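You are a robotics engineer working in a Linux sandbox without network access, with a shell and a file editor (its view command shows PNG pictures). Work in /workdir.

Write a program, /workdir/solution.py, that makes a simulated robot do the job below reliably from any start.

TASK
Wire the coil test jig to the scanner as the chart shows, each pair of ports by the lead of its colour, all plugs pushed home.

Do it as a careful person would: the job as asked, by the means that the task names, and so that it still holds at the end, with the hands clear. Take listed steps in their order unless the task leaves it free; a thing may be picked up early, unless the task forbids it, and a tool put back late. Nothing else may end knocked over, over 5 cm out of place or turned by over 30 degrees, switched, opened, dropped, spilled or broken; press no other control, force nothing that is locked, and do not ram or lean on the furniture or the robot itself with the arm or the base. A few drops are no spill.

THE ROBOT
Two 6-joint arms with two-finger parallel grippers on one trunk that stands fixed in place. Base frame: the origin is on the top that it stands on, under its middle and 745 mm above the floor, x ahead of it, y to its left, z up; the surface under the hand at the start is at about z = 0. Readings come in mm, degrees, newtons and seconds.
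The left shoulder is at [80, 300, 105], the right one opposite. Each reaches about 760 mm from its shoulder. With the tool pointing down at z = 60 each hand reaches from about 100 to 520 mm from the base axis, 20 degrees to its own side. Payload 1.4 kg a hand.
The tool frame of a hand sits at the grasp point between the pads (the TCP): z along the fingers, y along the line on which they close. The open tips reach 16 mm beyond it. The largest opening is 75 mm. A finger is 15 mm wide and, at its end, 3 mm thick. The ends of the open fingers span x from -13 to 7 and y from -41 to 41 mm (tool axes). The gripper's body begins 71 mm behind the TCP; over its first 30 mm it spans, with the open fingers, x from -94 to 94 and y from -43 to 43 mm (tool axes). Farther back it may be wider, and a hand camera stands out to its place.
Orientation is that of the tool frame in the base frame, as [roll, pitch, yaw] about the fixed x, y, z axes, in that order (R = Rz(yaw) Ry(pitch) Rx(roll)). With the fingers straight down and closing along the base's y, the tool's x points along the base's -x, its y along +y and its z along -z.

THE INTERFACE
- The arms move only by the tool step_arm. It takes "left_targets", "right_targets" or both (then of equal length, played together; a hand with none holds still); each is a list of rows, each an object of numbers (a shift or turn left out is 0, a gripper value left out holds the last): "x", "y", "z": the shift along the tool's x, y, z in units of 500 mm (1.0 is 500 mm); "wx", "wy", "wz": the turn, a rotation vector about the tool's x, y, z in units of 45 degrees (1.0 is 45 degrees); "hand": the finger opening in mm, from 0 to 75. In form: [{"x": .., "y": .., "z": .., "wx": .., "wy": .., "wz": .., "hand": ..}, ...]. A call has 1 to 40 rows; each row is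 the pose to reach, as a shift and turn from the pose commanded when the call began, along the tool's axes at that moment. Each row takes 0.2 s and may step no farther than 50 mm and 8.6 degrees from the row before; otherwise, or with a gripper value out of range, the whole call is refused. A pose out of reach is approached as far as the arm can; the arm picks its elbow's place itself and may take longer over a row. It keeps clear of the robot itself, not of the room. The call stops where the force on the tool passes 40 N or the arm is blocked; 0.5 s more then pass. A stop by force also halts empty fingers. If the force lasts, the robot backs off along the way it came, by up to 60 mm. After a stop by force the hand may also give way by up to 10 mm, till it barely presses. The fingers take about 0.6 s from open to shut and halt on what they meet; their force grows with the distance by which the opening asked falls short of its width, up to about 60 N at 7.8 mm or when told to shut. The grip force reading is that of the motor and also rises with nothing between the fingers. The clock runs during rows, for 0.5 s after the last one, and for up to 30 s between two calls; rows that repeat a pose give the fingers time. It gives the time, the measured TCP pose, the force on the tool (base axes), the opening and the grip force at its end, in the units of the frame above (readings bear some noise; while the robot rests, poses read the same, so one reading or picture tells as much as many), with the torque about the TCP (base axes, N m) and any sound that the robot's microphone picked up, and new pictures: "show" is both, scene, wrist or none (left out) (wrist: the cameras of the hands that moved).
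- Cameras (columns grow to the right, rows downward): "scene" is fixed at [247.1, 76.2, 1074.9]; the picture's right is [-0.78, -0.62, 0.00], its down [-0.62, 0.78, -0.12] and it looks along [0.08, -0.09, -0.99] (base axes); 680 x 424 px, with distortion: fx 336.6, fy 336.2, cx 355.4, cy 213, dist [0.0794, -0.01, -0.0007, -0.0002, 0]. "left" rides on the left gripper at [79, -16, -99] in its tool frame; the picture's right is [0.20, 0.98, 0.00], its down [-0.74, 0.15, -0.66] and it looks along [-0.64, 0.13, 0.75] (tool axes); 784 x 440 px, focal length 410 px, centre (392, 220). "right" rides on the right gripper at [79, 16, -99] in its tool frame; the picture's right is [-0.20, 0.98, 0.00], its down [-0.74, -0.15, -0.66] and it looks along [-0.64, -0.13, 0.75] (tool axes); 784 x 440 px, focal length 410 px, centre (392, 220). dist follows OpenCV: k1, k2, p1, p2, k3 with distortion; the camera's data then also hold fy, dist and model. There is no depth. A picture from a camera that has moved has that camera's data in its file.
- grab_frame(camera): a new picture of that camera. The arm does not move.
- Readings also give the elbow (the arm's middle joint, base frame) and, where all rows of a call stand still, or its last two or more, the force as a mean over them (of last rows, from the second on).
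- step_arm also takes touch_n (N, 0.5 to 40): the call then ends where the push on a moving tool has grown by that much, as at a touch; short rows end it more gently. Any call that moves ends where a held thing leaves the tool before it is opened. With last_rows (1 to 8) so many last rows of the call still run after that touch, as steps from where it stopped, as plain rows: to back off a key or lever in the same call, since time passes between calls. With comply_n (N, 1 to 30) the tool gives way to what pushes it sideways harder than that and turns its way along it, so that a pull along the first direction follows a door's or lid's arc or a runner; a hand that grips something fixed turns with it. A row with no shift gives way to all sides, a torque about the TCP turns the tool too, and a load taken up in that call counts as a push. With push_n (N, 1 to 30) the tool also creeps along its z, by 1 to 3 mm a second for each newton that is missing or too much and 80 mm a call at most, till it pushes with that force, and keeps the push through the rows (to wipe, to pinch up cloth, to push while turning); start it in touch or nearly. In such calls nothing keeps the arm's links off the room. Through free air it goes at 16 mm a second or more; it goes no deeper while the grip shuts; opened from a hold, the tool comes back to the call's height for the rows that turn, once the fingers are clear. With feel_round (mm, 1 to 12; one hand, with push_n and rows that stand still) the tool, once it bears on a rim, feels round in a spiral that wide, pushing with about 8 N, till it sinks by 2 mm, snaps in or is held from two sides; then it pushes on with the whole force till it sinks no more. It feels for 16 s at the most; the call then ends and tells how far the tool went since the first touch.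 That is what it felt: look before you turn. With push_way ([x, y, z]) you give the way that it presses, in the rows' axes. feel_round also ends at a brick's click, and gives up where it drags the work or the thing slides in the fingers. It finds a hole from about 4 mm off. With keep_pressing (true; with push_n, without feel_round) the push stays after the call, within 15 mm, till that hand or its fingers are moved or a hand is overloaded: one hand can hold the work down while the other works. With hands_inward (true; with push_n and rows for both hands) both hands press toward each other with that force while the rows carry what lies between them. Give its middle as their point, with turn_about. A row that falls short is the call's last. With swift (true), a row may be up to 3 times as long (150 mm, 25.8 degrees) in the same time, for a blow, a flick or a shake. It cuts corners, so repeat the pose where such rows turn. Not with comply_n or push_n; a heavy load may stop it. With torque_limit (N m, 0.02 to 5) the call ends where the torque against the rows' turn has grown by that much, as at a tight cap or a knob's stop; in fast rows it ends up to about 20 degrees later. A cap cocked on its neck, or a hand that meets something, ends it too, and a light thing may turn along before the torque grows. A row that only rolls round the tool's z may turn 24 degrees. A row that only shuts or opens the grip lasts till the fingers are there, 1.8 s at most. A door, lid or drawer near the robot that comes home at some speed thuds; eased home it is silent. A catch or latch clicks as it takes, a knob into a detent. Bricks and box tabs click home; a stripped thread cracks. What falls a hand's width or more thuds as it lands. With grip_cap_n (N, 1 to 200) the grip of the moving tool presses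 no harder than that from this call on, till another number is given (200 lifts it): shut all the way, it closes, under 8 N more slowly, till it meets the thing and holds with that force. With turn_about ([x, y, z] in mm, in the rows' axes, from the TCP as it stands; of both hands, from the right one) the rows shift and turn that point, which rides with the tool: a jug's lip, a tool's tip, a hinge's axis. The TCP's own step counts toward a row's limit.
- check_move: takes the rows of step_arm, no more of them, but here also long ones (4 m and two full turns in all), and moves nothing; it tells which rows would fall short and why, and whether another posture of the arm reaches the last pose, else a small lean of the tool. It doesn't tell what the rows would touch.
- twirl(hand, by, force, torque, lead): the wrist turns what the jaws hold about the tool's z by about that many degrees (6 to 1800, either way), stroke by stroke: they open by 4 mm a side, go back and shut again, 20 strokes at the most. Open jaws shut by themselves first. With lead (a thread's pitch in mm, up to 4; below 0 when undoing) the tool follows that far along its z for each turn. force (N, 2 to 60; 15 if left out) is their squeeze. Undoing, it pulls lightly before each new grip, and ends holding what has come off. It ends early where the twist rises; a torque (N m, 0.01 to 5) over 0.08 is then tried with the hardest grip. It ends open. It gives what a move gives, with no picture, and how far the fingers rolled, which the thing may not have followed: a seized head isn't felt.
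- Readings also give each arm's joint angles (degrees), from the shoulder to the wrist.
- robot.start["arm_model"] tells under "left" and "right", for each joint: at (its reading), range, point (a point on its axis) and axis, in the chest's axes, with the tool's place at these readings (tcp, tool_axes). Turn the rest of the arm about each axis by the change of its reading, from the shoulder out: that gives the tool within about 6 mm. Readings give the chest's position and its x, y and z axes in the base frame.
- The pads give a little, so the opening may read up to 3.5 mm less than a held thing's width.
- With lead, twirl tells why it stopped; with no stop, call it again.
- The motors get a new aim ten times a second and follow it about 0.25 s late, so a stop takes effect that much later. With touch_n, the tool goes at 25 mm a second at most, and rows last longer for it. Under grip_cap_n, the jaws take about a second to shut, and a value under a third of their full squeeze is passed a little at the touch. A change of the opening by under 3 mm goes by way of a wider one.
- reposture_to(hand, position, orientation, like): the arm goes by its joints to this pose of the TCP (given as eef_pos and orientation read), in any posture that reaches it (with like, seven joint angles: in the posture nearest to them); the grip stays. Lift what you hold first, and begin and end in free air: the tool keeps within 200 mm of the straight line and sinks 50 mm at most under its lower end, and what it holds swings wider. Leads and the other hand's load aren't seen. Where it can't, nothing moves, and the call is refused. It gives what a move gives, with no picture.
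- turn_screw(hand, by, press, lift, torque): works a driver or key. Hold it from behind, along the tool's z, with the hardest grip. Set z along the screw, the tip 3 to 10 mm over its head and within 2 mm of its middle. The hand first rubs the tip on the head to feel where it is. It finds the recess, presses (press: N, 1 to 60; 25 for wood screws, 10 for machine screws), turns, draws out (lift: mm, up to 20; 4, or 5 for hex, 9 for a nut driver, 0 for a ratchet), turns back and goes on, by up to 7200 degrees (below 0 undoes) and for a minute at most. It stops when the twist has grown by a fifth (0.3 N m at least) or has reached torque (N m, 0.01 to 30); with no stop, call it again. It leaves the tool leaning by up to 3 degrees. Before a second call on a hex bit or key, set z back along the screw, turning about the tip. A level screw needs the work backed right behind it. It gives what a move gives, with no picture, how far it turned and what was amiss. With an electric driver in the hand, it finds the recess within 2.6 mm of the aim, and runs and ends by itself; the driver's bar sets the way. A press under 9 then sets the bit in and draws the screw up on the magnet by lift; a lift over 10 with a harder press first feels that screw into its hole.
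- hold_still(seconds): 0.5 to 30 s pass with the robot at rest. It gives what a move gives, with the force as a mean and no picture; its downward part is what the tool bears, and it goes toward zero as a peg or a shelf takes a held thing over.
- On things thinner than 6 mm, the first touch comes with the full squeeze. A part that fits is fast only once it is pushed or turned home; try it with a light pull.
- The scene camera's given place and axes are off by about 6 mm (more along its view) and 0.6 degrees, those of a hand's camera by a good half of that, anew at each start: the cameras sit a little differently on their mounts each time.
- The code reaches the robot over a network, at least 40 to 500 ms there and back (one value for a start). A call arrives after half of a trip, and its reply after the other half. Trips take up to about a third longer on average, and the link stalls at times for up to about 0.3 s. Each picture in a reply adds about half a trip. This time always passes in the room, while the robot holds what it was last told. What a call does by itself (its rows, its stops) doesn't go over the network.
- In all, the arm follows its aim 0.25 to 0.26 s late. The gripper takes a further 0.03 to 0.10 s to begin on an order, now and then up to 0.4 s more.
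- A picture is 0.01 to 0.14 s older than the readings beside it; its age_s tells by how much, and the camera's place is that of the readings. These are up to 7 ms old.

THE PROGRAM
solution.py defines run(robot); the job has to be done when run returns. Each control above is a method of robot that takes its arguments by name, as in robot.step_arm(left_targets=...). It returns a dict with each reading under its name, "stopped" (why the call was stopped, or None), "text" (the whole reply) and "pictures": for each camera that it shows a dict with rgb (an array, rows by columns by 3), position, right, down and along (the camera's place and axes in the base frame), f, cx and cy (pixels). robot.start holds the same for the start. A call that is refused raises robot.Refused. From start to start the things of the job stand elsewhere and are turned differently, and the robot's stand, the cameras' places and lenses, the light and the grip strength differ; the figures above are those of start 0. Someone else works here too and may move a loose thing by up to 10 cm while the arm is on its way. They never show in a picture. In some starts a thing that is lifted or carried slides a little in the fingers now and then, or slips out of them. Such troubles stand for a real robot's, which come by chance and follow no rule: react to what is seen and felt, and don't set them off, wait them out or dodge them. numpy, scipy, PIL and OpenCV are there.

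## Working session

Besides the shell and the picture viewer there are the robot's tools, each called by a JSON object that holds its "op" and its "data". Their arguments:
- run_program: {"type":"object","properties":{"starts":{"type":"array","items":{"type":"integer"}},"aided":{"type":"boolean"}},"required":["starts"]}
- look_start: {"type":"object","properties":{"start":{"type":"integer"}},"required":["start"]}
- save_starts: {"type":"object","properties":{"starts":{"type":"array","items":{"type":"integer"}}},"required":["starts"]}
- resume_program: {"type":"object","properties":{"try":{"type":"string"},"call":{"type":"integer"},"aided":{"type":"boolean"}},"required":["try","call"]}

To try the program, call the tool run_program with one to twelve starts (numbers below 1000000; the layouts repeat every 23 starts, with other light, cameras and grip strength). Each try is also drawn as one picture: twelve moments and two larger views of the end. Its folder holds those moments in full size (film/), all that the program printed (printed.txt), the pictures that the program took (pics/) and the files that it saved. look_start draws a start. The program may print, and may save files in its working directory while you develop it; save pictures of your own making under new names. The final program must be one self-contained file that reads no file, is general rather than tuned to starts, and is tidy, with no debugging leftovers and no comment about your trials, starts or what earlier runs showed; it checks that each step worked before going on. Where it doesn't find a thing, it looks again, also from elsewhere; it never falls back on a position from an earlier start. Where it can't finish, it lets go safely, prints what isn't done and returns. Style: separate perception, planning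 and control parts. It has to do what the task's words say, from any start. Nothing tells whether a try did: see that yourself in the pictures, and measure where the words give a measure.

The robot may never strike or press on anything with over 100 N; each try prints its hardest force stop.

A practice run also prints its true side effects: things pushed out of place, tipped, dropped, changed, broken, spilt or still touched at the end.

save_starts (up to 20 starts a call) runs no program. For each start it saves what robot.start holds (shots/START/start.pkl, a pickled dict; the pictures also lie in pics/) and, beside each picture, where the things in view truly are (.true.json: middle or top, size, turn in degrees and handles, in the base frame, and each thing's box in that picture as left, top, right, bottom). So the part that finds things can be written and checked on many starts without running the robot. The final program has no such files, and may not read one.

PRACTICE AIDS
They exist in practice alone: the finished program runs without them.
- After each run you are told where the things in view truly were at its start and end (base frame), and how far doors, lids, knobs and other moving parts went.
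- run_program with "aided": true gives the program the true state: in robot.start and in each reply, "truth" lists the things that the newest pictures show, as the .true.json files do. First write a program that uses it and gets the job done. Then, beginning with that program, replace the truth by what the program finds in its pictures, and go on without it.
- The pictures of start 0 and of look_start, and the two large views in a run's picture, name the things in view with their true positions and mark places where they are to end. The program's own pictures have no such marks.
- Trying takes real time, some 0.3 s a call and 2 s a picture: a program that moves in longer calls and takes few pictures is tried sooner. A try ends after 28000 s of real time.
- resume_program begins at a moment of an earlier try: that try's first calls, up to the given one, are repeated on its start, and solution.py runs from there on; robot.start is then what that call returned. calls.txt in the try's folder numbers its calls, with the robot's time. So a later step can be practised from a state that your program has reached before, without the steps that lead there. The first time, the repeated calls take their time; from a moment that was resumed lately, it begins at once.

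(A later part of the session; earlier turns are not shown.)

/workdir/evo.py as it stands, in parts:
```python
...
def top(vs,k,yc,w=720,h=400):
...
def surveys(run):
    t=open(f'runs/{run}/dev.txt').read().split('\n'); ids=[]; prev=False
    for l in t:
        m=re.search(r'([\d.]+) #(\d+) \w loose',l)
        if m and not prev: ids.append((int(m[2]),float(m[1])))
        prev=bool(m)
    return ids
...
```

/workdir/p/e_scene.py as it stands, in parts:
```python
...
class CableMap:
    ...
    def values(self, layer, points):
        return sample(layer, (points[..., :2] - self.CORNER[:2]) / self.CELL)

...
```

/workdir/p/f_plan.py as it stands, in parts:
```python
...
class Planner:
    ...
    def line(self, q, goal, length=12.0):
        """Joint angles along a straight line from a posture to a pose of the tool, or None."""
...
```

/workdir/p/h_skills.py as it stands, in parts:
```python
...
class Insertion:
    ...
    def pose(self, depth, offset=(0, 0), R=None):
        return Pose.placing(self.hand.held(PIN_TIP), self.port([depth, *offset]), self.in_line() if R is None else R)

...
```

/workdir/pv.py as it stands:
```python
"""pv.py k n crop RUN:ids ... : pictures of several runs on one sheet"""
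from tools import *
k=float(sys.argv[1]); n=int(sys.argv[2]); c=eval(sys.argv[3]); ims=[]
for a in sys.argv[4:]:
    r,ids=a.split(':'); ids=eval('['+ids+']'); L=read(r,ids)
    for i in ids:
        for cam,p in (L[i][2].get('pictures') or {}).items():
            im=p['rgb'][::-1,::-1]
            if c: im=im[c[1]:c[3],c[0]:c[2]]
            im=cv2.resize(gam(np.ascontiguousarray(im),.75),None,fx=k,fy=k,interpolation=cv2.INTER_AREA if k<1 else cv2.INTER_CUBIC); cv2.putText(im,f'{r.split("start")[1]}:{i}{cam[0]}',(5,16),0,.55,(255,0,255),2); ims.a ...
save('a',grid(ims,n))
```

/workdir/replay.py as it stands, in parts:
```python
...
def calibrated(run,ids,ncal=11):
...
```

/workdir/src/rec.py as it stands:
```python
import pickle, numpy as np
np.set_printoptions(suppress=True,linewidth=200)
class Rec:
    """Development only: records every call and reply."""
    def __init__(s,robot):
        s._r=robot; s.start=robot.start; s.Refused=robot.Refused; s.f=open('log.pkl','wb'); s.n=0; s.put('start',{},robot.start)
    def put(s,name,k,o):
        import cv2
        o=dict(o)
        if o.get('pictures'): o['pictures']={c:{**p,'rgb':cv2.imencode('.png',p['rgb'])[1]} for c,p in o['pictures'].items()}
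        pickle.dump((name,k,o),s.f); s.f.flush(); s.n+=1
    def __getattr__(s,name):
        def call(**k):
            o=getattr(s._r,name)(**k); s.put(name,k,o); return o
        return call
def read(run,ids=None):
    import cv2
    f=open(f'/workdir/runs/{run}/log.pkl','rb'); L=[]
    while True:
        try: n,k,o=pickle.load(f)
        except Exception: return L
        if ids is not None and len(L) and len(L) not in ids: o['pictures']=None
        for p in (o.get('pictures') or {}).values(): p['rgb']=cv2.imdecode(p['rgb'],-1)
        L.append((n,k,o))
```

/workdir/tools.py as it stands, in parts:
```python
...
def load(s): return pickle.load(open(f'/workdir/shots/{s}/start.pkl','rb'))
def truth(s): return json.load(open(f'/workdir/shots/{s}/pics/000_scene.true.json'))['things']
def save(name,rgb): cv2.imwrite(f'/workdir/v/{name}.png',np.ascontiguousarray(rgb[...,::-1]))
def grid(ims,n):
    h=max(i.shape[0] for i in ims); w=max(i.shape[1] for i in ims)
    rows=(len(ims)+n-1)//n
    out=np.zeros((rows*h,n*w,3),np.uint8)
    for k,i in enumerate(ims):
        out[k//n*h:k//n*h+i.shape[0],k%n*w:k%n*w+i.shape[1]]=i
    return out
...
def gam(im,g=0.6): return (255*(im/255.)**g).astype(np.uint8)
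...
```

```bash
cd /workdir && awk '$1>285 && $1<480' runs/025_start12/dev.txt | cut -c1-260 | head -120
```

```text
  285.2 #141 l SEATED yellow jig
  291.9 #143 l loose ora(258,254,-92;0.93)(286,254,-92;0.91) gre(373,240,-89;0.94)(401,239,-89;0.92) blu(222,163,-65;0.93)(248,175,-65;0.93) pur(345,252,-88;0.93)(317,252,-88;0.76) bla(231,51,102;0.89)(258,63,107;0.87) missing []
  291.9 #143 l rank [('pur', 345, 3.5, 0.8), ('gre', 373, 4.0, 1.4), ('gre', 401, 4.0, 1.5), ('bla', 231, 2.9, 0.5), ('bla', 258, 2.9, 0.5), ('ora', 258, 2.9, 0.5)]
  296.1 #144 l inspect [([346.0, 251.0, 6.0], -90, 0.95), ([317.0, 251.0, 6.0], -91, 0.87)]
  296.1 #144 l step left purple [345.8 251.    5.7] -89.6 jig None None crowd 0.05434789 [-13.    0.    9.4] 24.0
  299.2 #145 l TROUBLE the plug is not under the fingers
  307.7 #149 l loose ora(258,254,-92;0.93)(286,254,-92;0.91) gre(373,239,-89;0.93)(401,239,-88;0.93) blu(248,175,-65;0.94)(222,163,-65;0.93) pur(345,252,-88;0.93)(316,252,-88;0.75) bla(231,51,102;0.90)(258,63,108;0.88) missing []
  307.7 #149 l rank [('pur', 345, 7.1, 1.3), ('pur', 316, 7.1, 2.1), ('gre', 373, 4.0, 1.4), ('gre', 401, 4.0, 1.5), ('bla', 231, 2.9, 0.5), ('bla', 258, 2.9, 0.5)]
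  312.0 #150 l inspect [([346.0, 251.0, 6.0], -89, 0.95), ([318.0, 251.0, 6.0], -90, 0.86)]
  312.0 #150 l step left purple [345.8 251.4   5.7] -89.2 jig None None crowd 0.10013521 [-13.    0.    9.4] 24.0
  315.1 #151 l track [ 2.1  0.3 -0.6] share 0.6 miss [-3.  -1.6 25.2]
  316.7 #152 l track [ 1.7 -0.1 -0.3] share 0.9 miss [-1.4 -0.9 12.1]
  318.9 #153 l track [ 0.6  0.  -0.1] share 0.3 miss [-1.3  1.8  2.2]
  320.5 #154 l gripped 11.0
  320.5 #154 l draw back
  324.2 #156 l   held [-2.1  0.6  0.5] [0.  0.3 1. ] share 0.6 w 11.0
  332.4 #158 l TROUBLE something holds the hand back
  351.1 #168 l loose ora(258,254,-92;0.81)(286,254,-90;0.67) gre(373,239,-89;0.94)(401,239,-88;0.92) blu(248,175,-65;0.93)(222,162,-66;0.93) pur(341,252,-79;0.88)(312,253,-102;0.88) bla(231,50,102;0.89)(258,63,108;0.87) missing []
  351.1 #168 l rank [('pur', 312, 6.7, 0.8), ('pur', 341, 6.7, 1.7), ('gre', 373, 4.0, 1.4), ('gre', 401, 4.0, 1.5), ('bla', 231, 2.9, 0.5), ('bla', 258, 2.9, 0.5)]
  355.2 #169 l inspect [([342.0, 252.0, 6.0], -80, 0.87), ([312.0, 252.0, 6.0], -102, 0.87)]
  355.2 #169 l step left purple [312.3 252.3   5.8] -102.0 jig None None crowd 0.7989436 [-13.    0.    9.4] 24.0
  358.3 #170 l track [ 4.3 -0.2 -0.5] share 0.9 miss [-4.9 -1.2 25.7]
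  359.9 #171 l track [ 0.6  0.2 -0.3] share 0.9 miss [-1.4 -0.9 11.6]
  362.1 #174 l track [ 0.9  0.2 -0.1] share 0.9 miss [-0.7 -0.5 10.6]
  364.4 #177 l track [0.6 0.  0.4] share 0.6 miss [-0.1 -1.4  8.1]
  366.9 #180 l track [ 0.2 -0.2 -0.2] share 0.4 miss [-0.6  2.5  3.4]
  368.6 #181 l gripped 11.0
  370.0 #182 l   held [-1.   0.7  0.8] [-0.  -0.4  0.5] share 0.3 w 11.0
  370.0 #182 l TROUBLE another cable is caught in the fingers
  392.1 #193 l loose ora(258,254,-92;0.75)(286,254,-90;0.69) gre(373,240,-89;0.94)(401,240,-88;0.92) blu(222,163,-66;0.93)(248,175,-65;0.92) pur(353,202,-65;0.92)(340,193,-64;0.90) bla(231,51,102;0.87)(258,63,107;0.87) missing []
  392.1 #193 l rank [('pur', 340, 7.1, 1.0), ('pur', 353, 7.1, 1.0), ('gre', 373, 4.0, 1.4), ('gre', 401, 4.0, 1.5), ('bla', 231, 2.9, 0.5), ('bla', 258, 2.9, 0.5)]
  396.7 #194 l inspect [([353.0, 201.0, 6.0], -65, 0.92), ([341.0, 192.0, 6.0], -64, 0.89)]
  396.7 #194 l step left purple [341.2 191.9   5.8] -64.1 None None ('PULL', array([332., 258.]), array([-21., 149.])) crowd 1.0578008 [ 2.  0. 13.] 19.0
  403.2 #195 l cable off by 0.0
  408.2 #198 l gripped 2.0
  415.6 #203 l pulled, opening 2.0
  418.9 #205 l TROUBLE something holds the hand back
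  430.7 #209 l loose ora(287,254,-91;0.93)(258,259,-90;0.73) gre(373,240,-89;0.94)(401,240,-89;0.92) blu(222,163,-66;0.93)(248,175,-65;0.93) pur(339,266,-78;0.89)(324,259,-83;0.66) bla(231,51,103;0.89)(258,64,108;0.88) missing []
  430.7 #209 l rank [('pur', 339, 6.1, 2.1), ('pur', 324, 6.1, 3.3), ('gre', 401, 4.0, 1.4), ('gre', 373, 4.0, 1.4), ('bla', 231, 2.9, 0.5), ('bla', 258, 2.9, 0.5)]
  435.0 #210 l inspect [([340.0, 265.0, 6.0], -78, 0.92), ([325.0, 258.0, 6.0], -84, 0.87)]
  435.0 #210 l step left purple [340.  264.8   5.8] -78.0 None None ('PULL', array([318., 347.]), array([-24.,  87.])) crowd 0.8614444 [ 2.  0. 13.] 19.0
  441.9 #211 l cable off by -10.0
  447.3 #214 l gripped 1.7
  454.3 #218 l pulled, opening 0.0
  457.5 #220 l TROUBLE something holds the hand back
  469.3 #224 l loose ora(258,254,-91;0.90)(286,254,-92;0.89) gre(364,231,-66;0.76)(383,218,-63;0.70) blu(248,174,-66;0.86)(223,168,-65;0.79) pur(318,258,-79;0.83)(335,265,-74;0.65) bla(227,48,102;0.90)(259,62,107;0.81) missing []
  469.3 #224 l rank [('gre', 364, 4.0, 1.0), ('gre', 383, 4.0, 1.2), ('pur', 318, 5.7, 3.1), ('bla', 227, 2.9, 0.5), ('ora', 286, 2.9, 0.6), ('ora', 258, 2.9, 1.0)]
  473.8 #225 l inspect [([368.0, 231.0, 6.0], -67, 0.72), ([387.0, 217.0, 6.0], -62, 0.7)]
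  473.8 #225 l step left green [367.6 231.1   5.7] -66.5 None None ('PULL', array([357., 279.]), array([-25., 117.])) crowd 1.3879526 [-2.  0. 13.] 19.0
  477.1 #227 l TROUBLE a move was stopped: stopped in row 6 (left hand): the force on the tool passed its limit at 40 N (the readings are from after the stop); the commanded pose is now the measured one
```

```bash
cd /workdir && export OMP_NUM_THREADS=1 && python pv.py 0.5 4 None 025_start12:143,144,145,156,168,182,195,199,209,211,215,224
```

```text
(no output)
```

View /workdir/v/a.png

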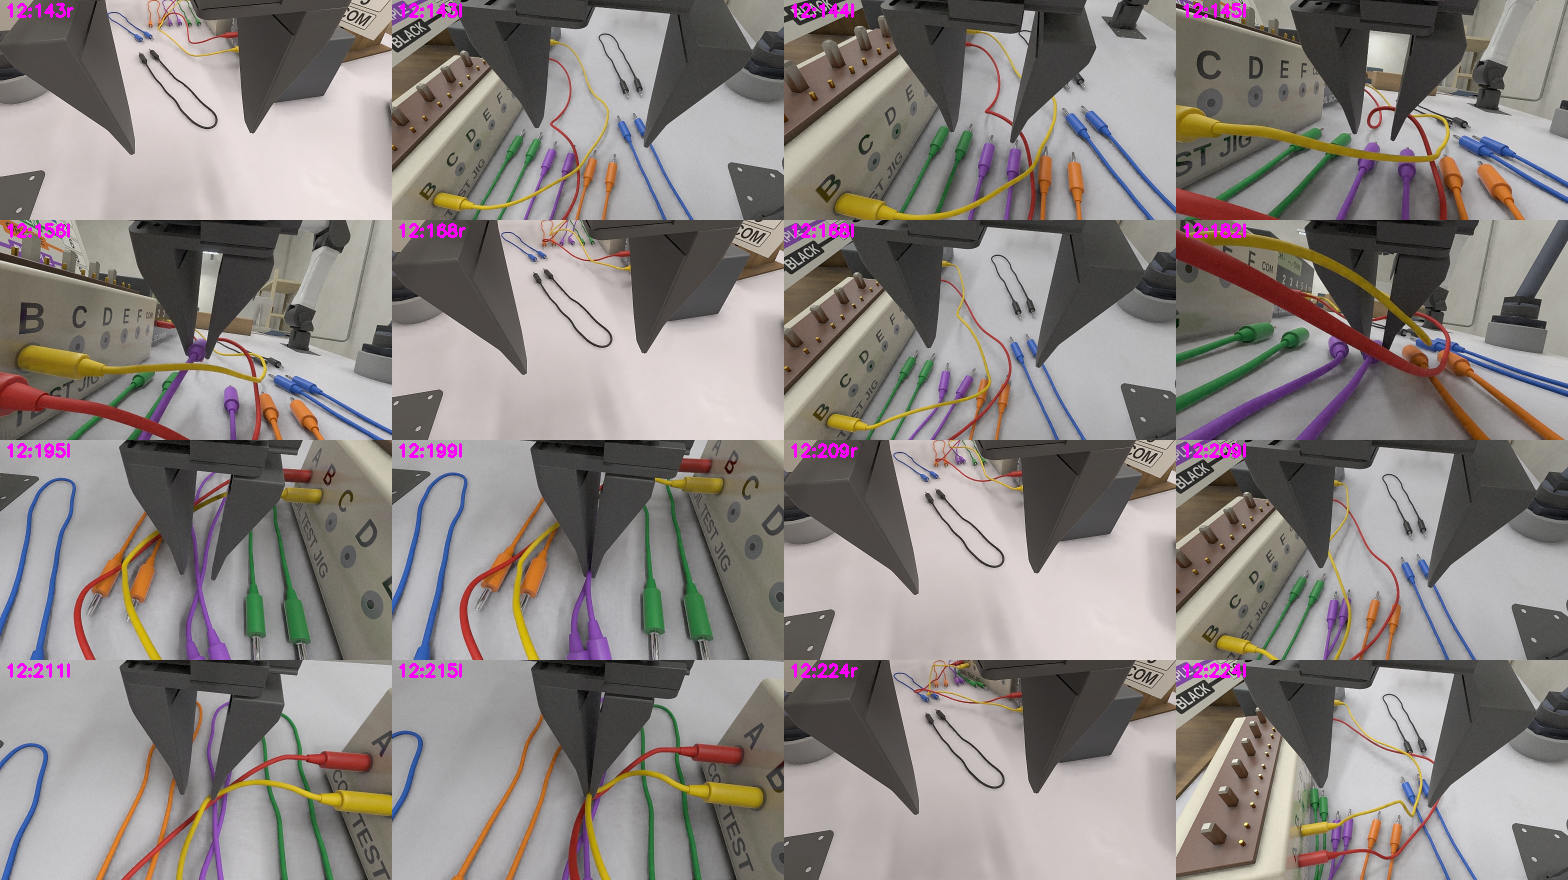

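```bash
cd /workdir && export OMP_NUM_THREADS=1 && grep -E "^ *(7[5-9][0-9]|8[0-3][0-9]|149[0-9]|15[0-9][0-9]|160[0-9])\.[0-9] " runs/025_start1/dev.txt | cut -c1-150 | grep -vE "rank|loose"; python pv.py 0.5 4 None 025_start1:352,353,359,371,373,377,387,675,681,692,697,711,715
```

```text
  756.9 #353 r inspect [([252.0, -83.0, 6.0], 76, 0.9), ([293.0, -36.0, 6.0], 79, 0.58)]
  756.9 #353 r step right red [252.1 -82.7   6.1] 75.7 scanner None None crowd 0.062717624 [-13.    0.    9.4] 24.0
  760.2 #354 r track [-0.  -0.3  1.7] share 0.9 miss [-2.1 -0.3 23.7]
  762.0 #355 r track [ 0.7 -0.  -0.4] share 0.9 miss [-2.4  1.  11.9]
  764.5 #356 r track [ 2.  -0.1 -0.9] share 0.9 miss [-2.2  0.4  2.1]
  766.3 #357 r gripped 10.8
  766.3 #357 r draw back
  770.3 #359 r   held [3.9 1.1 2.2] [-0.  -2.9  2.9] share 0.4 w 10.8
  775.5 #361 r TROUBLE something holds the hand back
  801.1 #372 r inspect [([259.0, -84.0, 6.0], 71, 0.92)]
  801.1 #372 r step right red [259.3 -83.6   6. ] 70.6 None None ('PULL', array([ 240., -150.]), array([ -42., -144.])) crowd 0.9018501 [-2.  0. 13.] 
  804.1 #373 r cable off by -2.0
  809.7 #376 r gripped 1.2
  817.2 #380 r pulled, opening 1.2
  820.8 #382 r TROUBLE something holds the hand back
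  833.7 #387 r inspect [([222.0, -126.0, 6.0], 100, 0.93)]
  833.7 #387 r step right red [ 222.  -125.6    5.6] 99.6 scanner None None crowd 0.10787643 [-13.    0.    9.4] 24.0
  836.9 #388 r track [3.5 1.1 1.5] share 0.8 miss [-6.3  0.5 23.1]
  838.7 #389 r track [-2.3  0.   0. ] share 0.9 miss [ 0.3  1.4 11.3]
 1493.9 #675 r inspect [([278.0, -167.0, 6.0], 86, 0.61)]
 1493.9 #675 r step right black [ 278.2 -167.5    6. ] 85.5 scanner None None crowd 0.6267529 [-13.   -4.5   9.4] 20.0
 1497.2 #676 r track [0.8 1.2 0.2] share 0.4 miss [-2.6  0.5 22.8]
 1499.0 #677 r track [3.2 0.8 0.3] share 0.6 miss [-4.1  0.2 10.3]
 1501.4 #678 r track [3.3 0.5 1.3] share 0.3 miss [ 0.1 -1.3  1. ]
 1503.3 #679 r gripped 10.8
 1503.3 #679 r draw back
 1507.3 #681 r TROUBLE another cable is caught in the fingers
 1532.1 #692 r inspect [([260.0, -167.0, 6.0], 85, 0.81), ([286.0, -161.0, 6.0], 88, 0.72)]
 1532.1 #692 r step right black [ 259.6 -167.2    6. ] 85.1 scanner None None crowd 0.0035873244 [-13.    0.    9.4] 24.0
 1535.4 #693 r track [ 6.5 -0.5 -1. ] share 0.8 miss [-9.6  0.8 25.8]
 1537.2 #694 r track [-0.5  1.1  0.6] share 0.8 miss [-0.6 -0.2  9. ]
 1539.5 #695 r track [-2.7  0.9  0.4] share 0.8 miss [ 2.2 -0.4  2.4]
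 1541.3 #696 r gripped 10.8
 1549.1 #699 r TROUBLE something holds the hand back
 1573.1 #710 r inspect [([263.0, -161.0, 6.0], 82, 0.77), ([285.0, -172.0, 6.0], 70, 0.74)]
 1573.1 #710 r step right black [ 284.5 -172.3    6. ] 70.4 None None ('PULL', array([ 273., -210.]), array([ -36., -114.])) crowd 0.028594859 [-2.  0
 1576.0 #711 r cable off by 0.0
 1582.1 #714 r gripped 1.2
 1591.2 #719 r pulled, opening 1.2
 1594.8 #721 r TROUBLE something holds the hand back
 1606.8 #726 r inspect [([289.0, -237.0, 6.0], 64, 0.72)]
 1606.8 #726 r step right black [ 288.7 -237.2    5.8] 63.9 scanner None None crowd 0.6540787 [-13.    0.    9.4] 24.0
```

View /workdir/v/a.png

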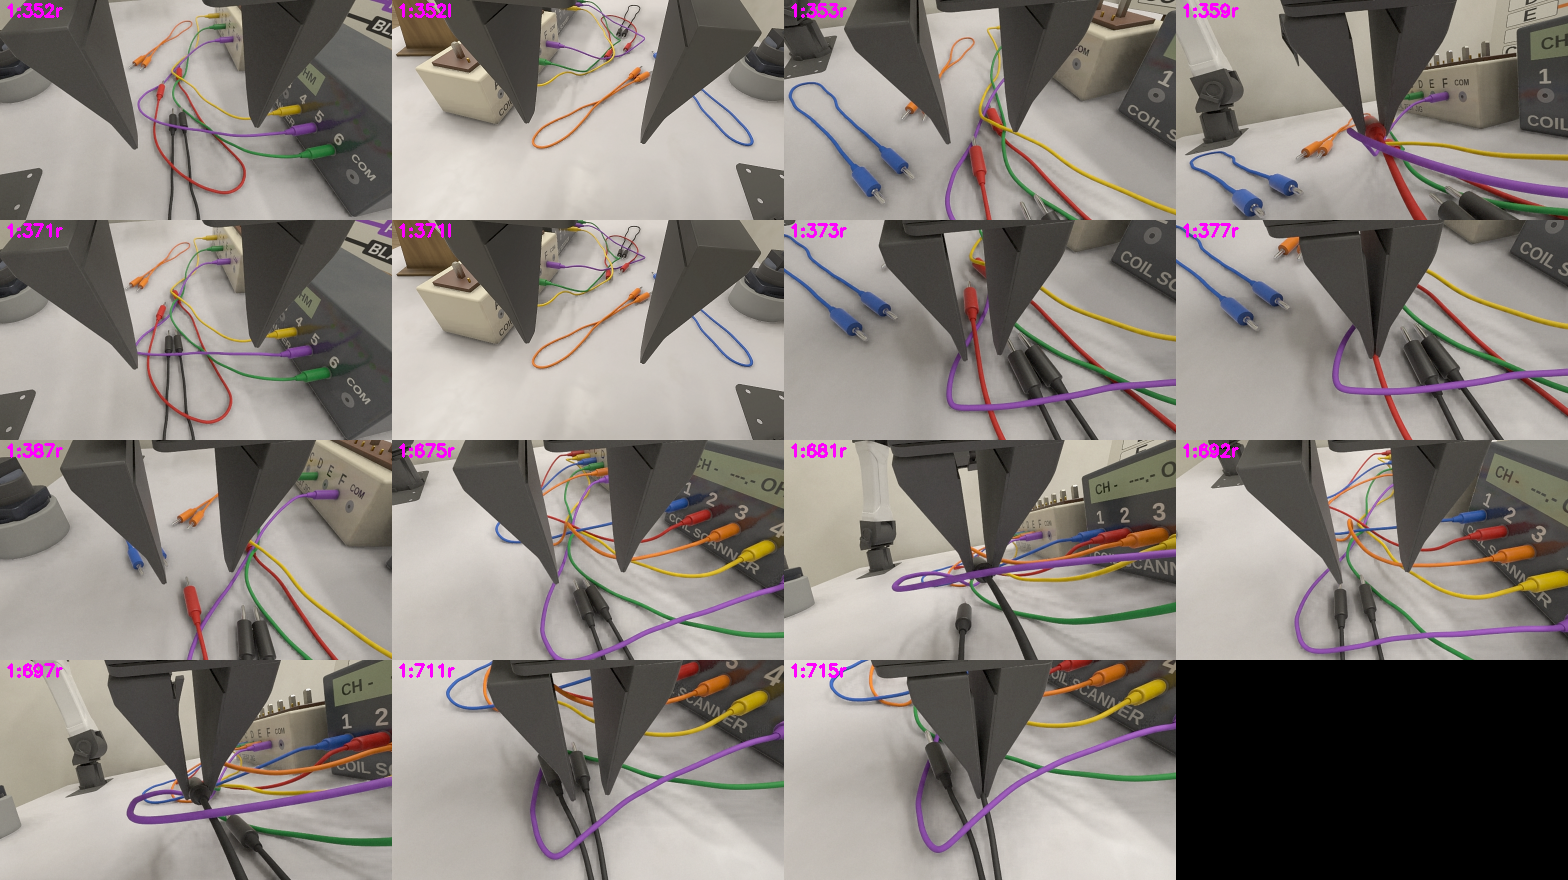

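```bash
cd /workdir && export OMP_NUM_THREADS=1 && ls shots | tr '\n' ' '; ls shots/1 shots/1/pics; cat tools.py; cat offplan.py; cat replay.py; python - <<'E'
import json
print(json.load(open('shots/1/pics/000_scene.json')))
print(json.load(open('shots/1/pics/000_scene.true.json')))
E
```

```text
0 1 10 11 12 13 14 15 16 17 18 19 2 20 21 22 3 4 5 6 7 8 9 shots/1:
pics
start.pkl

shots/1/pics:
000_left.json
000_left.png
000_left.true.json
000_right.json
000_right.png
000_right.true.json
000_scene.json
000_scene.png
000_scene.true.json
import pickle, json, numpy as np, cv2
def load(s): return pickle.load(open(f'/workdir/shots/{s}/start.pkl','rb'))
def truth(s): return json.load(open(f'/workdir/shots/{s}/pics/000_scene.true.json'))['things']
def save(name,rgb): cv2.imwrite(f'/workdir/v/{name}.png',np.ascontiguousarray(rgb[...,::-1]))
def grid(ims,n):
    h=max(i.shape[0] for i in ims); w=max(i.shape[1] for i in ims)
    rows=(len(ims)+n-1)//n
    out=np.zeros((rows*h,n*w,3),np.uint8)
    for k,i in enumerate(ims):
        out[k//n*h:k//n*h+i.shape[0],k%n*w:k%n*w+i.shape[1]]=i
    return out
def pic(run,n,c):
    im=cv2.imread(f'/workdir/runs/{run}/pics/{n:03d}_{c}.png')[...,::-1]
    return im if c=='scene' else im[::-1,::-1]
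def zoom(im,x0,y0,x1,y1,k): return cv2.resize(np.ascontiguousarray(im[y0:y1,x0:x1]),None,fx=k,fy=k,interpolation=cv2.INTER_CUBIC)
def gam(im,g=0.6): return (255*(im/255.)**g).astype(np.uint8)
import sys; sys.path.insert(0,'/workdir/src')
from rec import read
def sheet(run,ids=None,cams=('left','right'),k=1,crop=None,n=3,name='a'):
    L=read(run,ids); ims=[]
    for i,(nm,kw,o) in enumerate(L):
        if ids is not None and i not in ids: continue
        for c,p in (o.get('pictures') or {}).items():
            if c in cams and (i or ids):
                im=p['rgb'] if c=='scene' else p['rgb'][::-1,::-1]
                if crop: im=im[crop[1]:crop[3],crop[0]:crop[2]]
                im=cv2.resize(np.ascontiguousarray(im),None,fx=k,fy=k,interpolation=cv2.INTER_AREA if k<1 else cv2.INTER_CUBIC); cv2.putText(im,f'{i}{c[0]}',(5,20),0,.7,(255,0,255),2); ims.append(im)
    save(name,grid(ims,n))
"""offplan.py RUN:index ... : ranks and plans at a survey"""
from evo import *
from i_job import *
import types,time
def setup(run,n,extra=()):
    i,t=surveys(run)[n]; ids=[i-1,i]+([i-3,i-2] if n==0 else [])+list(extra)
    V,M,P,L=calibrated(run,ids); sc=Scene(); sc.panels=P; sc.wiring={c:{'jig':a,'scanner':b} for c,(a,b) in FIXED.items()}
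    for l in open(f'runs/{run}/dev.txt'):
        w=l.split()
        if 'SEATED' in l and float(w[0])<t: sc.seated.add((w[4],w[5]))
    if n==0: sc.survey([v for k,v in V.items() if k[0] in (i-3,i-2)])
    sc.survey([v for k,v in V.items() if k[0] in (i-1,i)])
    pl={h:Planner(types.SimpleNamespace(hand=h,model=M[h]),sc) for h in HANDS}
    return sc,Strategy(pl,sc),V
def show(st): return 'NONE' if st is None else f"{st.hand[0]} {st.box or ''} {'stage %d,%d,%d'%(*st.stage.p[:2],st.stage.heading) if st.stage else ''} {'' if st.pull is None else 'pull %d,%d by %d,%d'%(*st.taken.p[:2],*st.pull[:2])} op {st.opening}"
if __name__=='__main__':
  for a in sys.argv[1:]:
    run,n=a.split(':'); sc,S,V=setup(run,int(n)); t=time.time(); R=S.ranked_plugs(); print('==',a,'%.1fs'%(time.time()-t),S.rank)
    for c,p in R[:int(os.environ.get('N',4))]:
        print('   ',c,p.p[:2].round(),round(p.heading),'crowd %.2f'%crowding(sc,c,p),show(S.plan(c,p)))
"""calibrated views of a run"""
from t10 import *
from e_scene import *
import os,pickle
def calibrated(run,ids,ncal=11):
    f=f'/workdir/runs/{run}/cal.pkl'
    if not os.path.exists(f):
        V,M,L=views(run,range(1,ncal+1)); vs=[V[k] for k in sorted(V)]; P={}
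        discover_panels(P,vs[4:]); calibrate(P,vs)
        for p in P.values(): p.first_sighting=None; p.face.lay=None
        pickle.dump(({h:M[h].errors for h in HANDS},P),open(f,'wb'))
    e,P=pickle.load(open(f,'rb'))
    V,M,L=views(run,ids)
    for h in HANDS: M[h].set_errors(e[h])
    for v in V.values(): v.place()
    return V,M,P,L
{'position': [-16.5, -21.7, 1029.0], 'right': [-0.2589, -0.9659, 0.0], 'down': [-0.8949, 0.2398, -0.3763], 'along': [0.3635, -0.0974, -0.9265], 'f': 395.4, 'cx': 355.4, 'cy': 213.0, 'fy': 394.9, 'dist': [0.0794, -0.01, -0.0007, -0.0002, 0], 'model': 'radial', 'age_s': 0.038}
{'time_s': 0.0, 'things': [{'name': 'coil scanner', 'centre': [497.0, -210.0, 58.0], 'size': [260.0, 105.0, 115.0], 'yaw': -90.0, 'tilt': 0, 'foot_top_z': [0.0, 115.0], 'box': [327, 132, 427, 201]}, {'name': 'red lead', 'centre': [303.0, -221.0, 4.0], 'corners': [[290.0, -109.0, 6.0], [262.0, -110.0, 6.0], [312.0, -317.0, 7.0], [350.0, -304.0, 3.0]], 'top_z': 8.0, 'box': [363, 211, 433, 258]}, {'name': 'red plug', 'centre': [260.0, -84.0, 6.0], 'size': [12.0, 12.0, 56.0], 'yaw': 3.0, 'tilt': 90, 'foot_top_z': [0.0, 13.0], 'box': [346, 257, 366, 265]}, {'name': 'red plug', 'centre': [289.0, -83.0, 6.0], 'size': [12.0, 12.0, 56.0], 'yaw': 4.0, 'tilt': 90, 'foot_top_z': [0.0, 13.0], 'box': [343, 247, 363, 255]}, {'name': 'yellow lead', 'centre': [368.0, -338.0, 3.0], 'corners': [[388.0, -237.0, 6.0], [322.0, -427.0, 2.0], [344.0, -440.0, 2.0], [414.0, -228.0, 6.0]], 'top_z': 6.0, 'box': [392, 192, 449, 219]}, {'name': 'yellow plug', 'centre': [379.0, -213.0, 6.0], 'size': [12.0, 12.0, 56.0], 'yaw': 32.0, 'tilt': 90, 'foot_top_z': [0.0, 12.0], 'box': [381, 204, 398, 215]}, {'name': 'yellow plug', 'centre': [406.0, -204.0, 6.0], 'size': [12.0, 12.0, 56.0], 'yaw': -164.0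, 'tilt': 90, 'foot_top_z': [0.0, 13.0], 'box': [375, 197, 392, 207]}, {'name': 'blue lead', 'centre': [114.0, 68.0, 2.0], 'corners': [[80.0, 165.0, 2.0], [59.0, 156.0, 2.0], [153.0, -42.0, 6.0], [178.0, -30.0, 6.0]], 'top_z': 6.0, 'box': [275, 296, 350, 365]}, {'name': 'blue plug', 'centre': [190.0, -53.0, 6.0], 'size': [12.0, 12.0, 56.0], 'yaw': -80.0, 'tilt': 90, 'foot_top_z': [0.0, 12.0], 'box': [342, 282, 359, 297]}, {'name': 'blue plug', 'centre': [165.0, -66.0, 6.0], 'size': [12.0, 12.0, 56.0], 'yaw': 22.0, 'tilt': 90, 'foot_top_z': [0.0, 13.0], 'box': [350, 290, 367, 305]}, {'name': 'green lead', 'centre': [396.0, 114.0, 2.0], 'corners': [[386.0, 220.0, 2.0], [372.0, 3.0, 6.0], [399.0, -6.0, 6.0], [413.0, 221.0, 2.0]], 'top_z': 6.0, 'box': [232, 220, 315, 247]}, {'name': 'green plug', 'centre': [391.0, -31.0, 6.0], 'size': [12.0, 12.0, 56.0], 'yaw': 167.0, 'tilt': 90, 'foot_top_z': [0.0, 13.0], 'box': [315, 219, 336, 224]}, {'name': 'green plug', 'centre': [364.0, -22.0, 6.0], 'size': [12.0, 12.0, 56.0], 'yaw': -18.0, 'tilt': 90, 'foot_top_z': [0.0, 13.0], 'box': [314, 229, 335, 234]}, {'name': 'orange lead', 'centre': [281.0, 166.0, 3.0], 'corners': [[288.0, 273.0, 2.0], [250.0, 52.0, 6.0], [278.0, 49.0, 6.0], [308.0, 269.0, 2.0]], 'top_z': 6.0, 'box': [219, 267, 306, 289]}, {'name': 'orange plug', 'centre': [275.0, 23.0, 6.0], 'size': [12.0, 12.0, 56.0], 'yaw': -7.0, 'tilt': 90, 'foot_top_z': [-1.0, 13.0], 'box': [304, 263, 326, 269]}, {'name': 'orange plug', 'centre': [246.0, 26.0, 6.0], 'size': [12.0, 12.0, 56.0], 'yaw': -10.0, 'tilt': 90, 'foot_top_z': [-1.0, 13.0], 'box': [306, 273, 328, 279]}]}
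```

```bash
cd /workdir && export OMP_NUM_THREADS=1 && cat > lay.py <<'E'
from tools import *
ims=[]
k=0.42
for s in range(23):
    p=load(s)['pictures']['scene']; T=truth(s)
    sy=[t for t in T if t['name']=='coil scanner'][0]['centre'][1]
    X,Y=np.meshgrid(np.arange(560,0,-1/k),np.arange(560,-520,-1/k),indexing='ij')
    P=np.stack([X,Y,3+0*X],-1).reshape(-1,3)-p['position']
    C=P@np.array([p['right'],p['down'],p['along']]).T
    px,_=cv2.projectPoints(C,np.zeros(3),np.zeros(3),np.array([[p['f'],0,p['cx']],[0,p['fy'],p['cy']],[0,0,1]]),np.array(p['dist'],float))
    px=px.reshape(*X.shape,2).astype(np.float32)
    im=cv2.remap(p['rgb'],px[...,0],px[...,1],cv2.INTER_CUBIC)
    im=gam(im,.8).copy()
    f=lambda x,y:(int((560-y)*k),int((560-x)*k))
    cv2.polylines(im,[np.array([f(440,sy+280+110),f(330,sy+280+110),f(240,sy+280),f(240,sy),f(330,sy-110),f(440,sy-110)])],False,(0,200,200),1)
    cv2.putText(im,f'{s}',(3,14),0,.5,(255,0,255),2); ims.append(im)
save('a',grid(ims,4))
E
python lay.py
```

```text
(no output)
```

View /workdir/v/a.png

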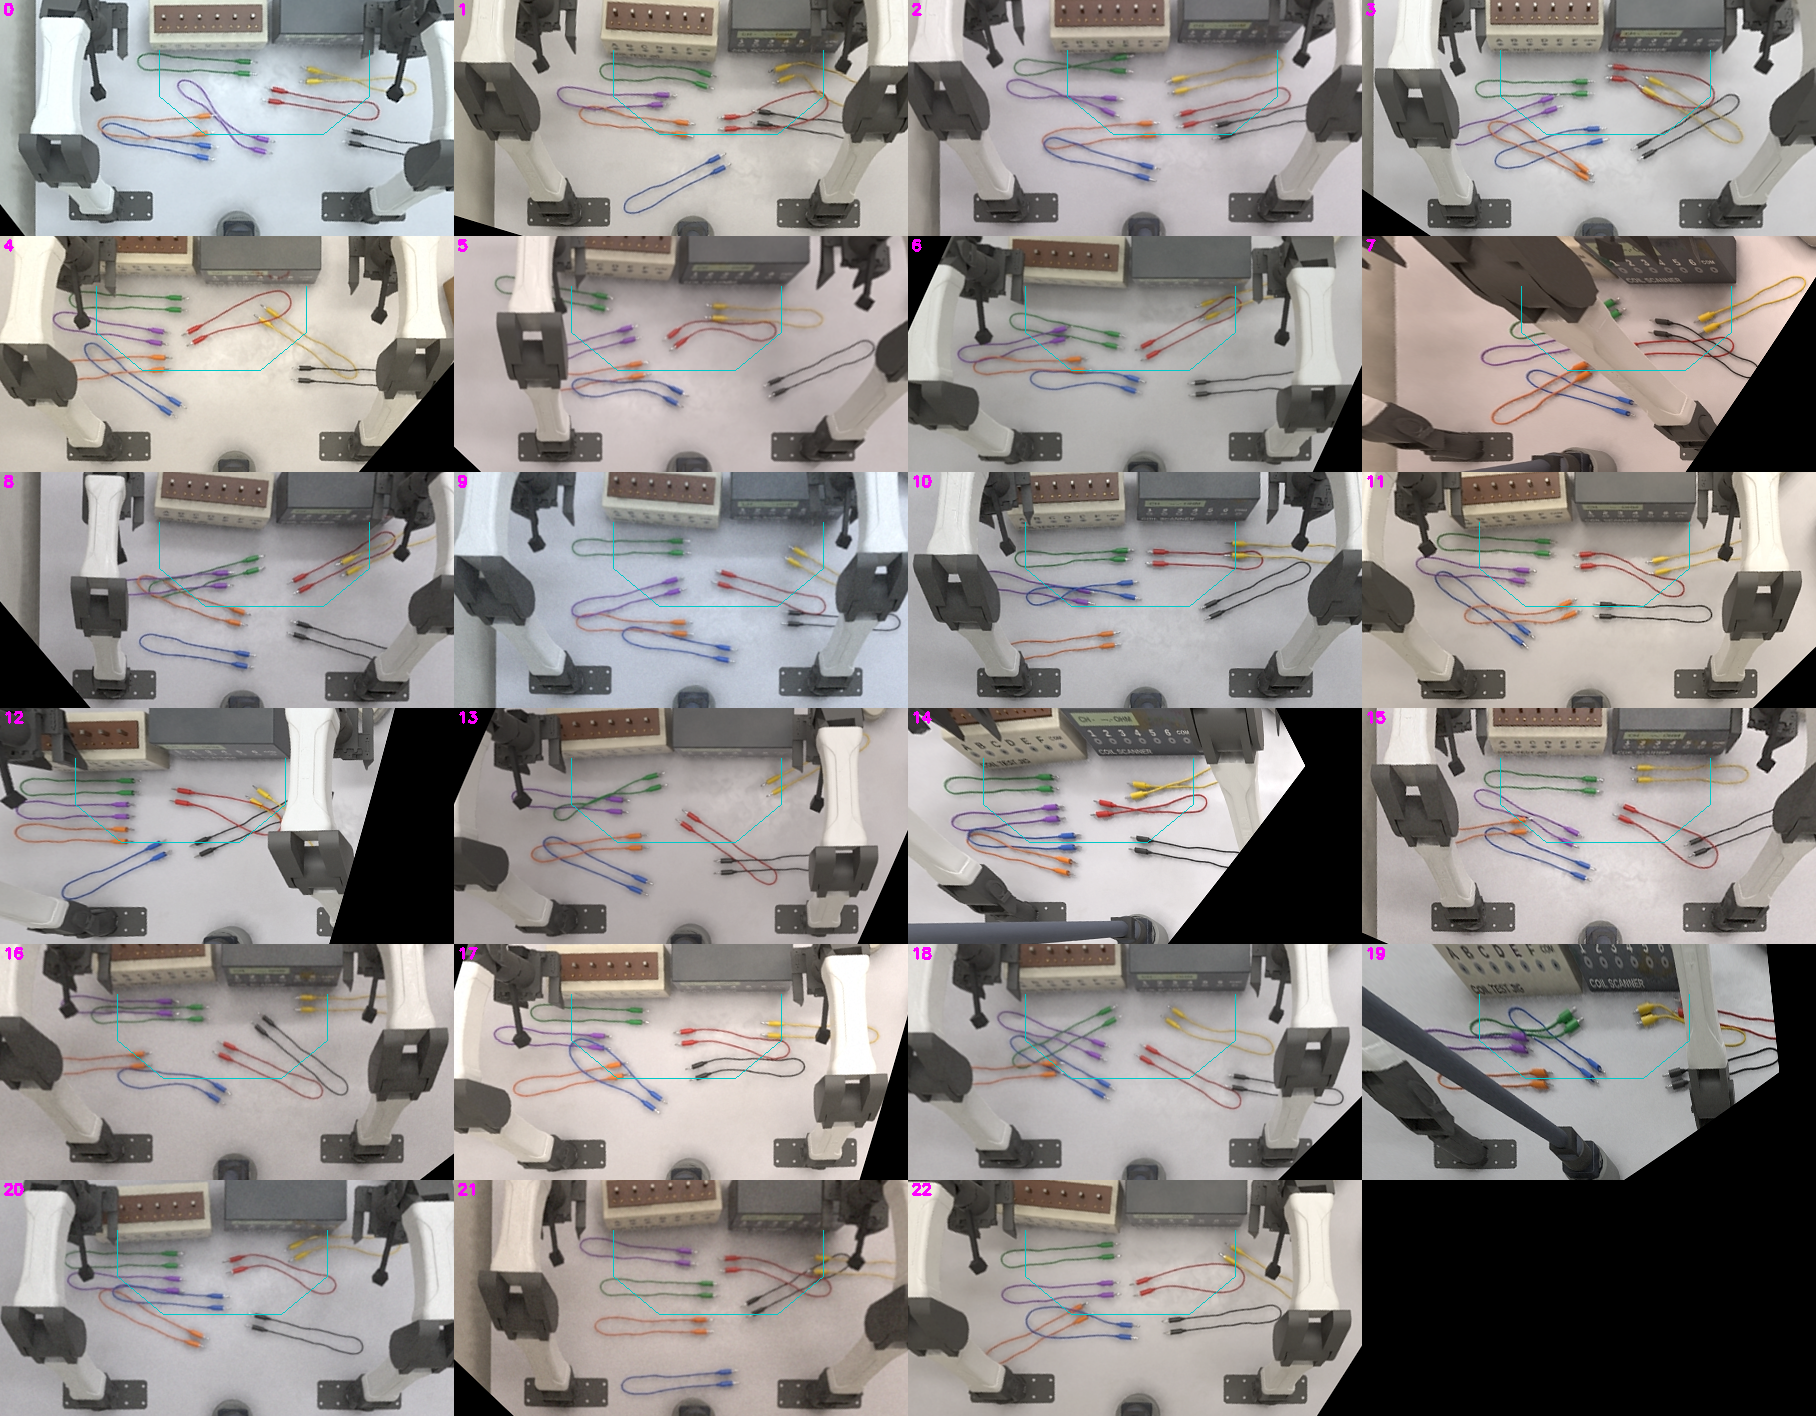

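```bash
cd /workdir && export OMP_NUM_THREADS=1 && cat > evo2.py <<'E'
from evo import *
ims=[]
for a in sys.argv[1:]:
    run,n=a.split(':'); S=surveys(run)
    for n in eval('['+n+']'):
        i,t=S[n]; k=.66
        V,M,P,L=calibrated(run,[i-1,i]); yc=(P['jig'].pose.p[1]+P['scanner'].pose.p[1])/2*.6
        im=gam(top(list(V.values()),k,yc),.8).copy(); cv2.putText(im,f'{run} #{i} {t:.0f}s',(3,14),0,.5,(255,0,255),1)
        for x in (200,250,300): cv2.line(im,(0,int((490-x)*k)),(im.shape[1],int((490-x)*k)),(0,160,160),1)
        ims.append(im)
save('a',grid(ims,4))
E
python evo2.py 025_start3:1,3,5,-1 025_start8:1,3,5,-1 024_start16:1,3,5,-1 025_start1:1,2,5,-1
```

```text
(no output)
```

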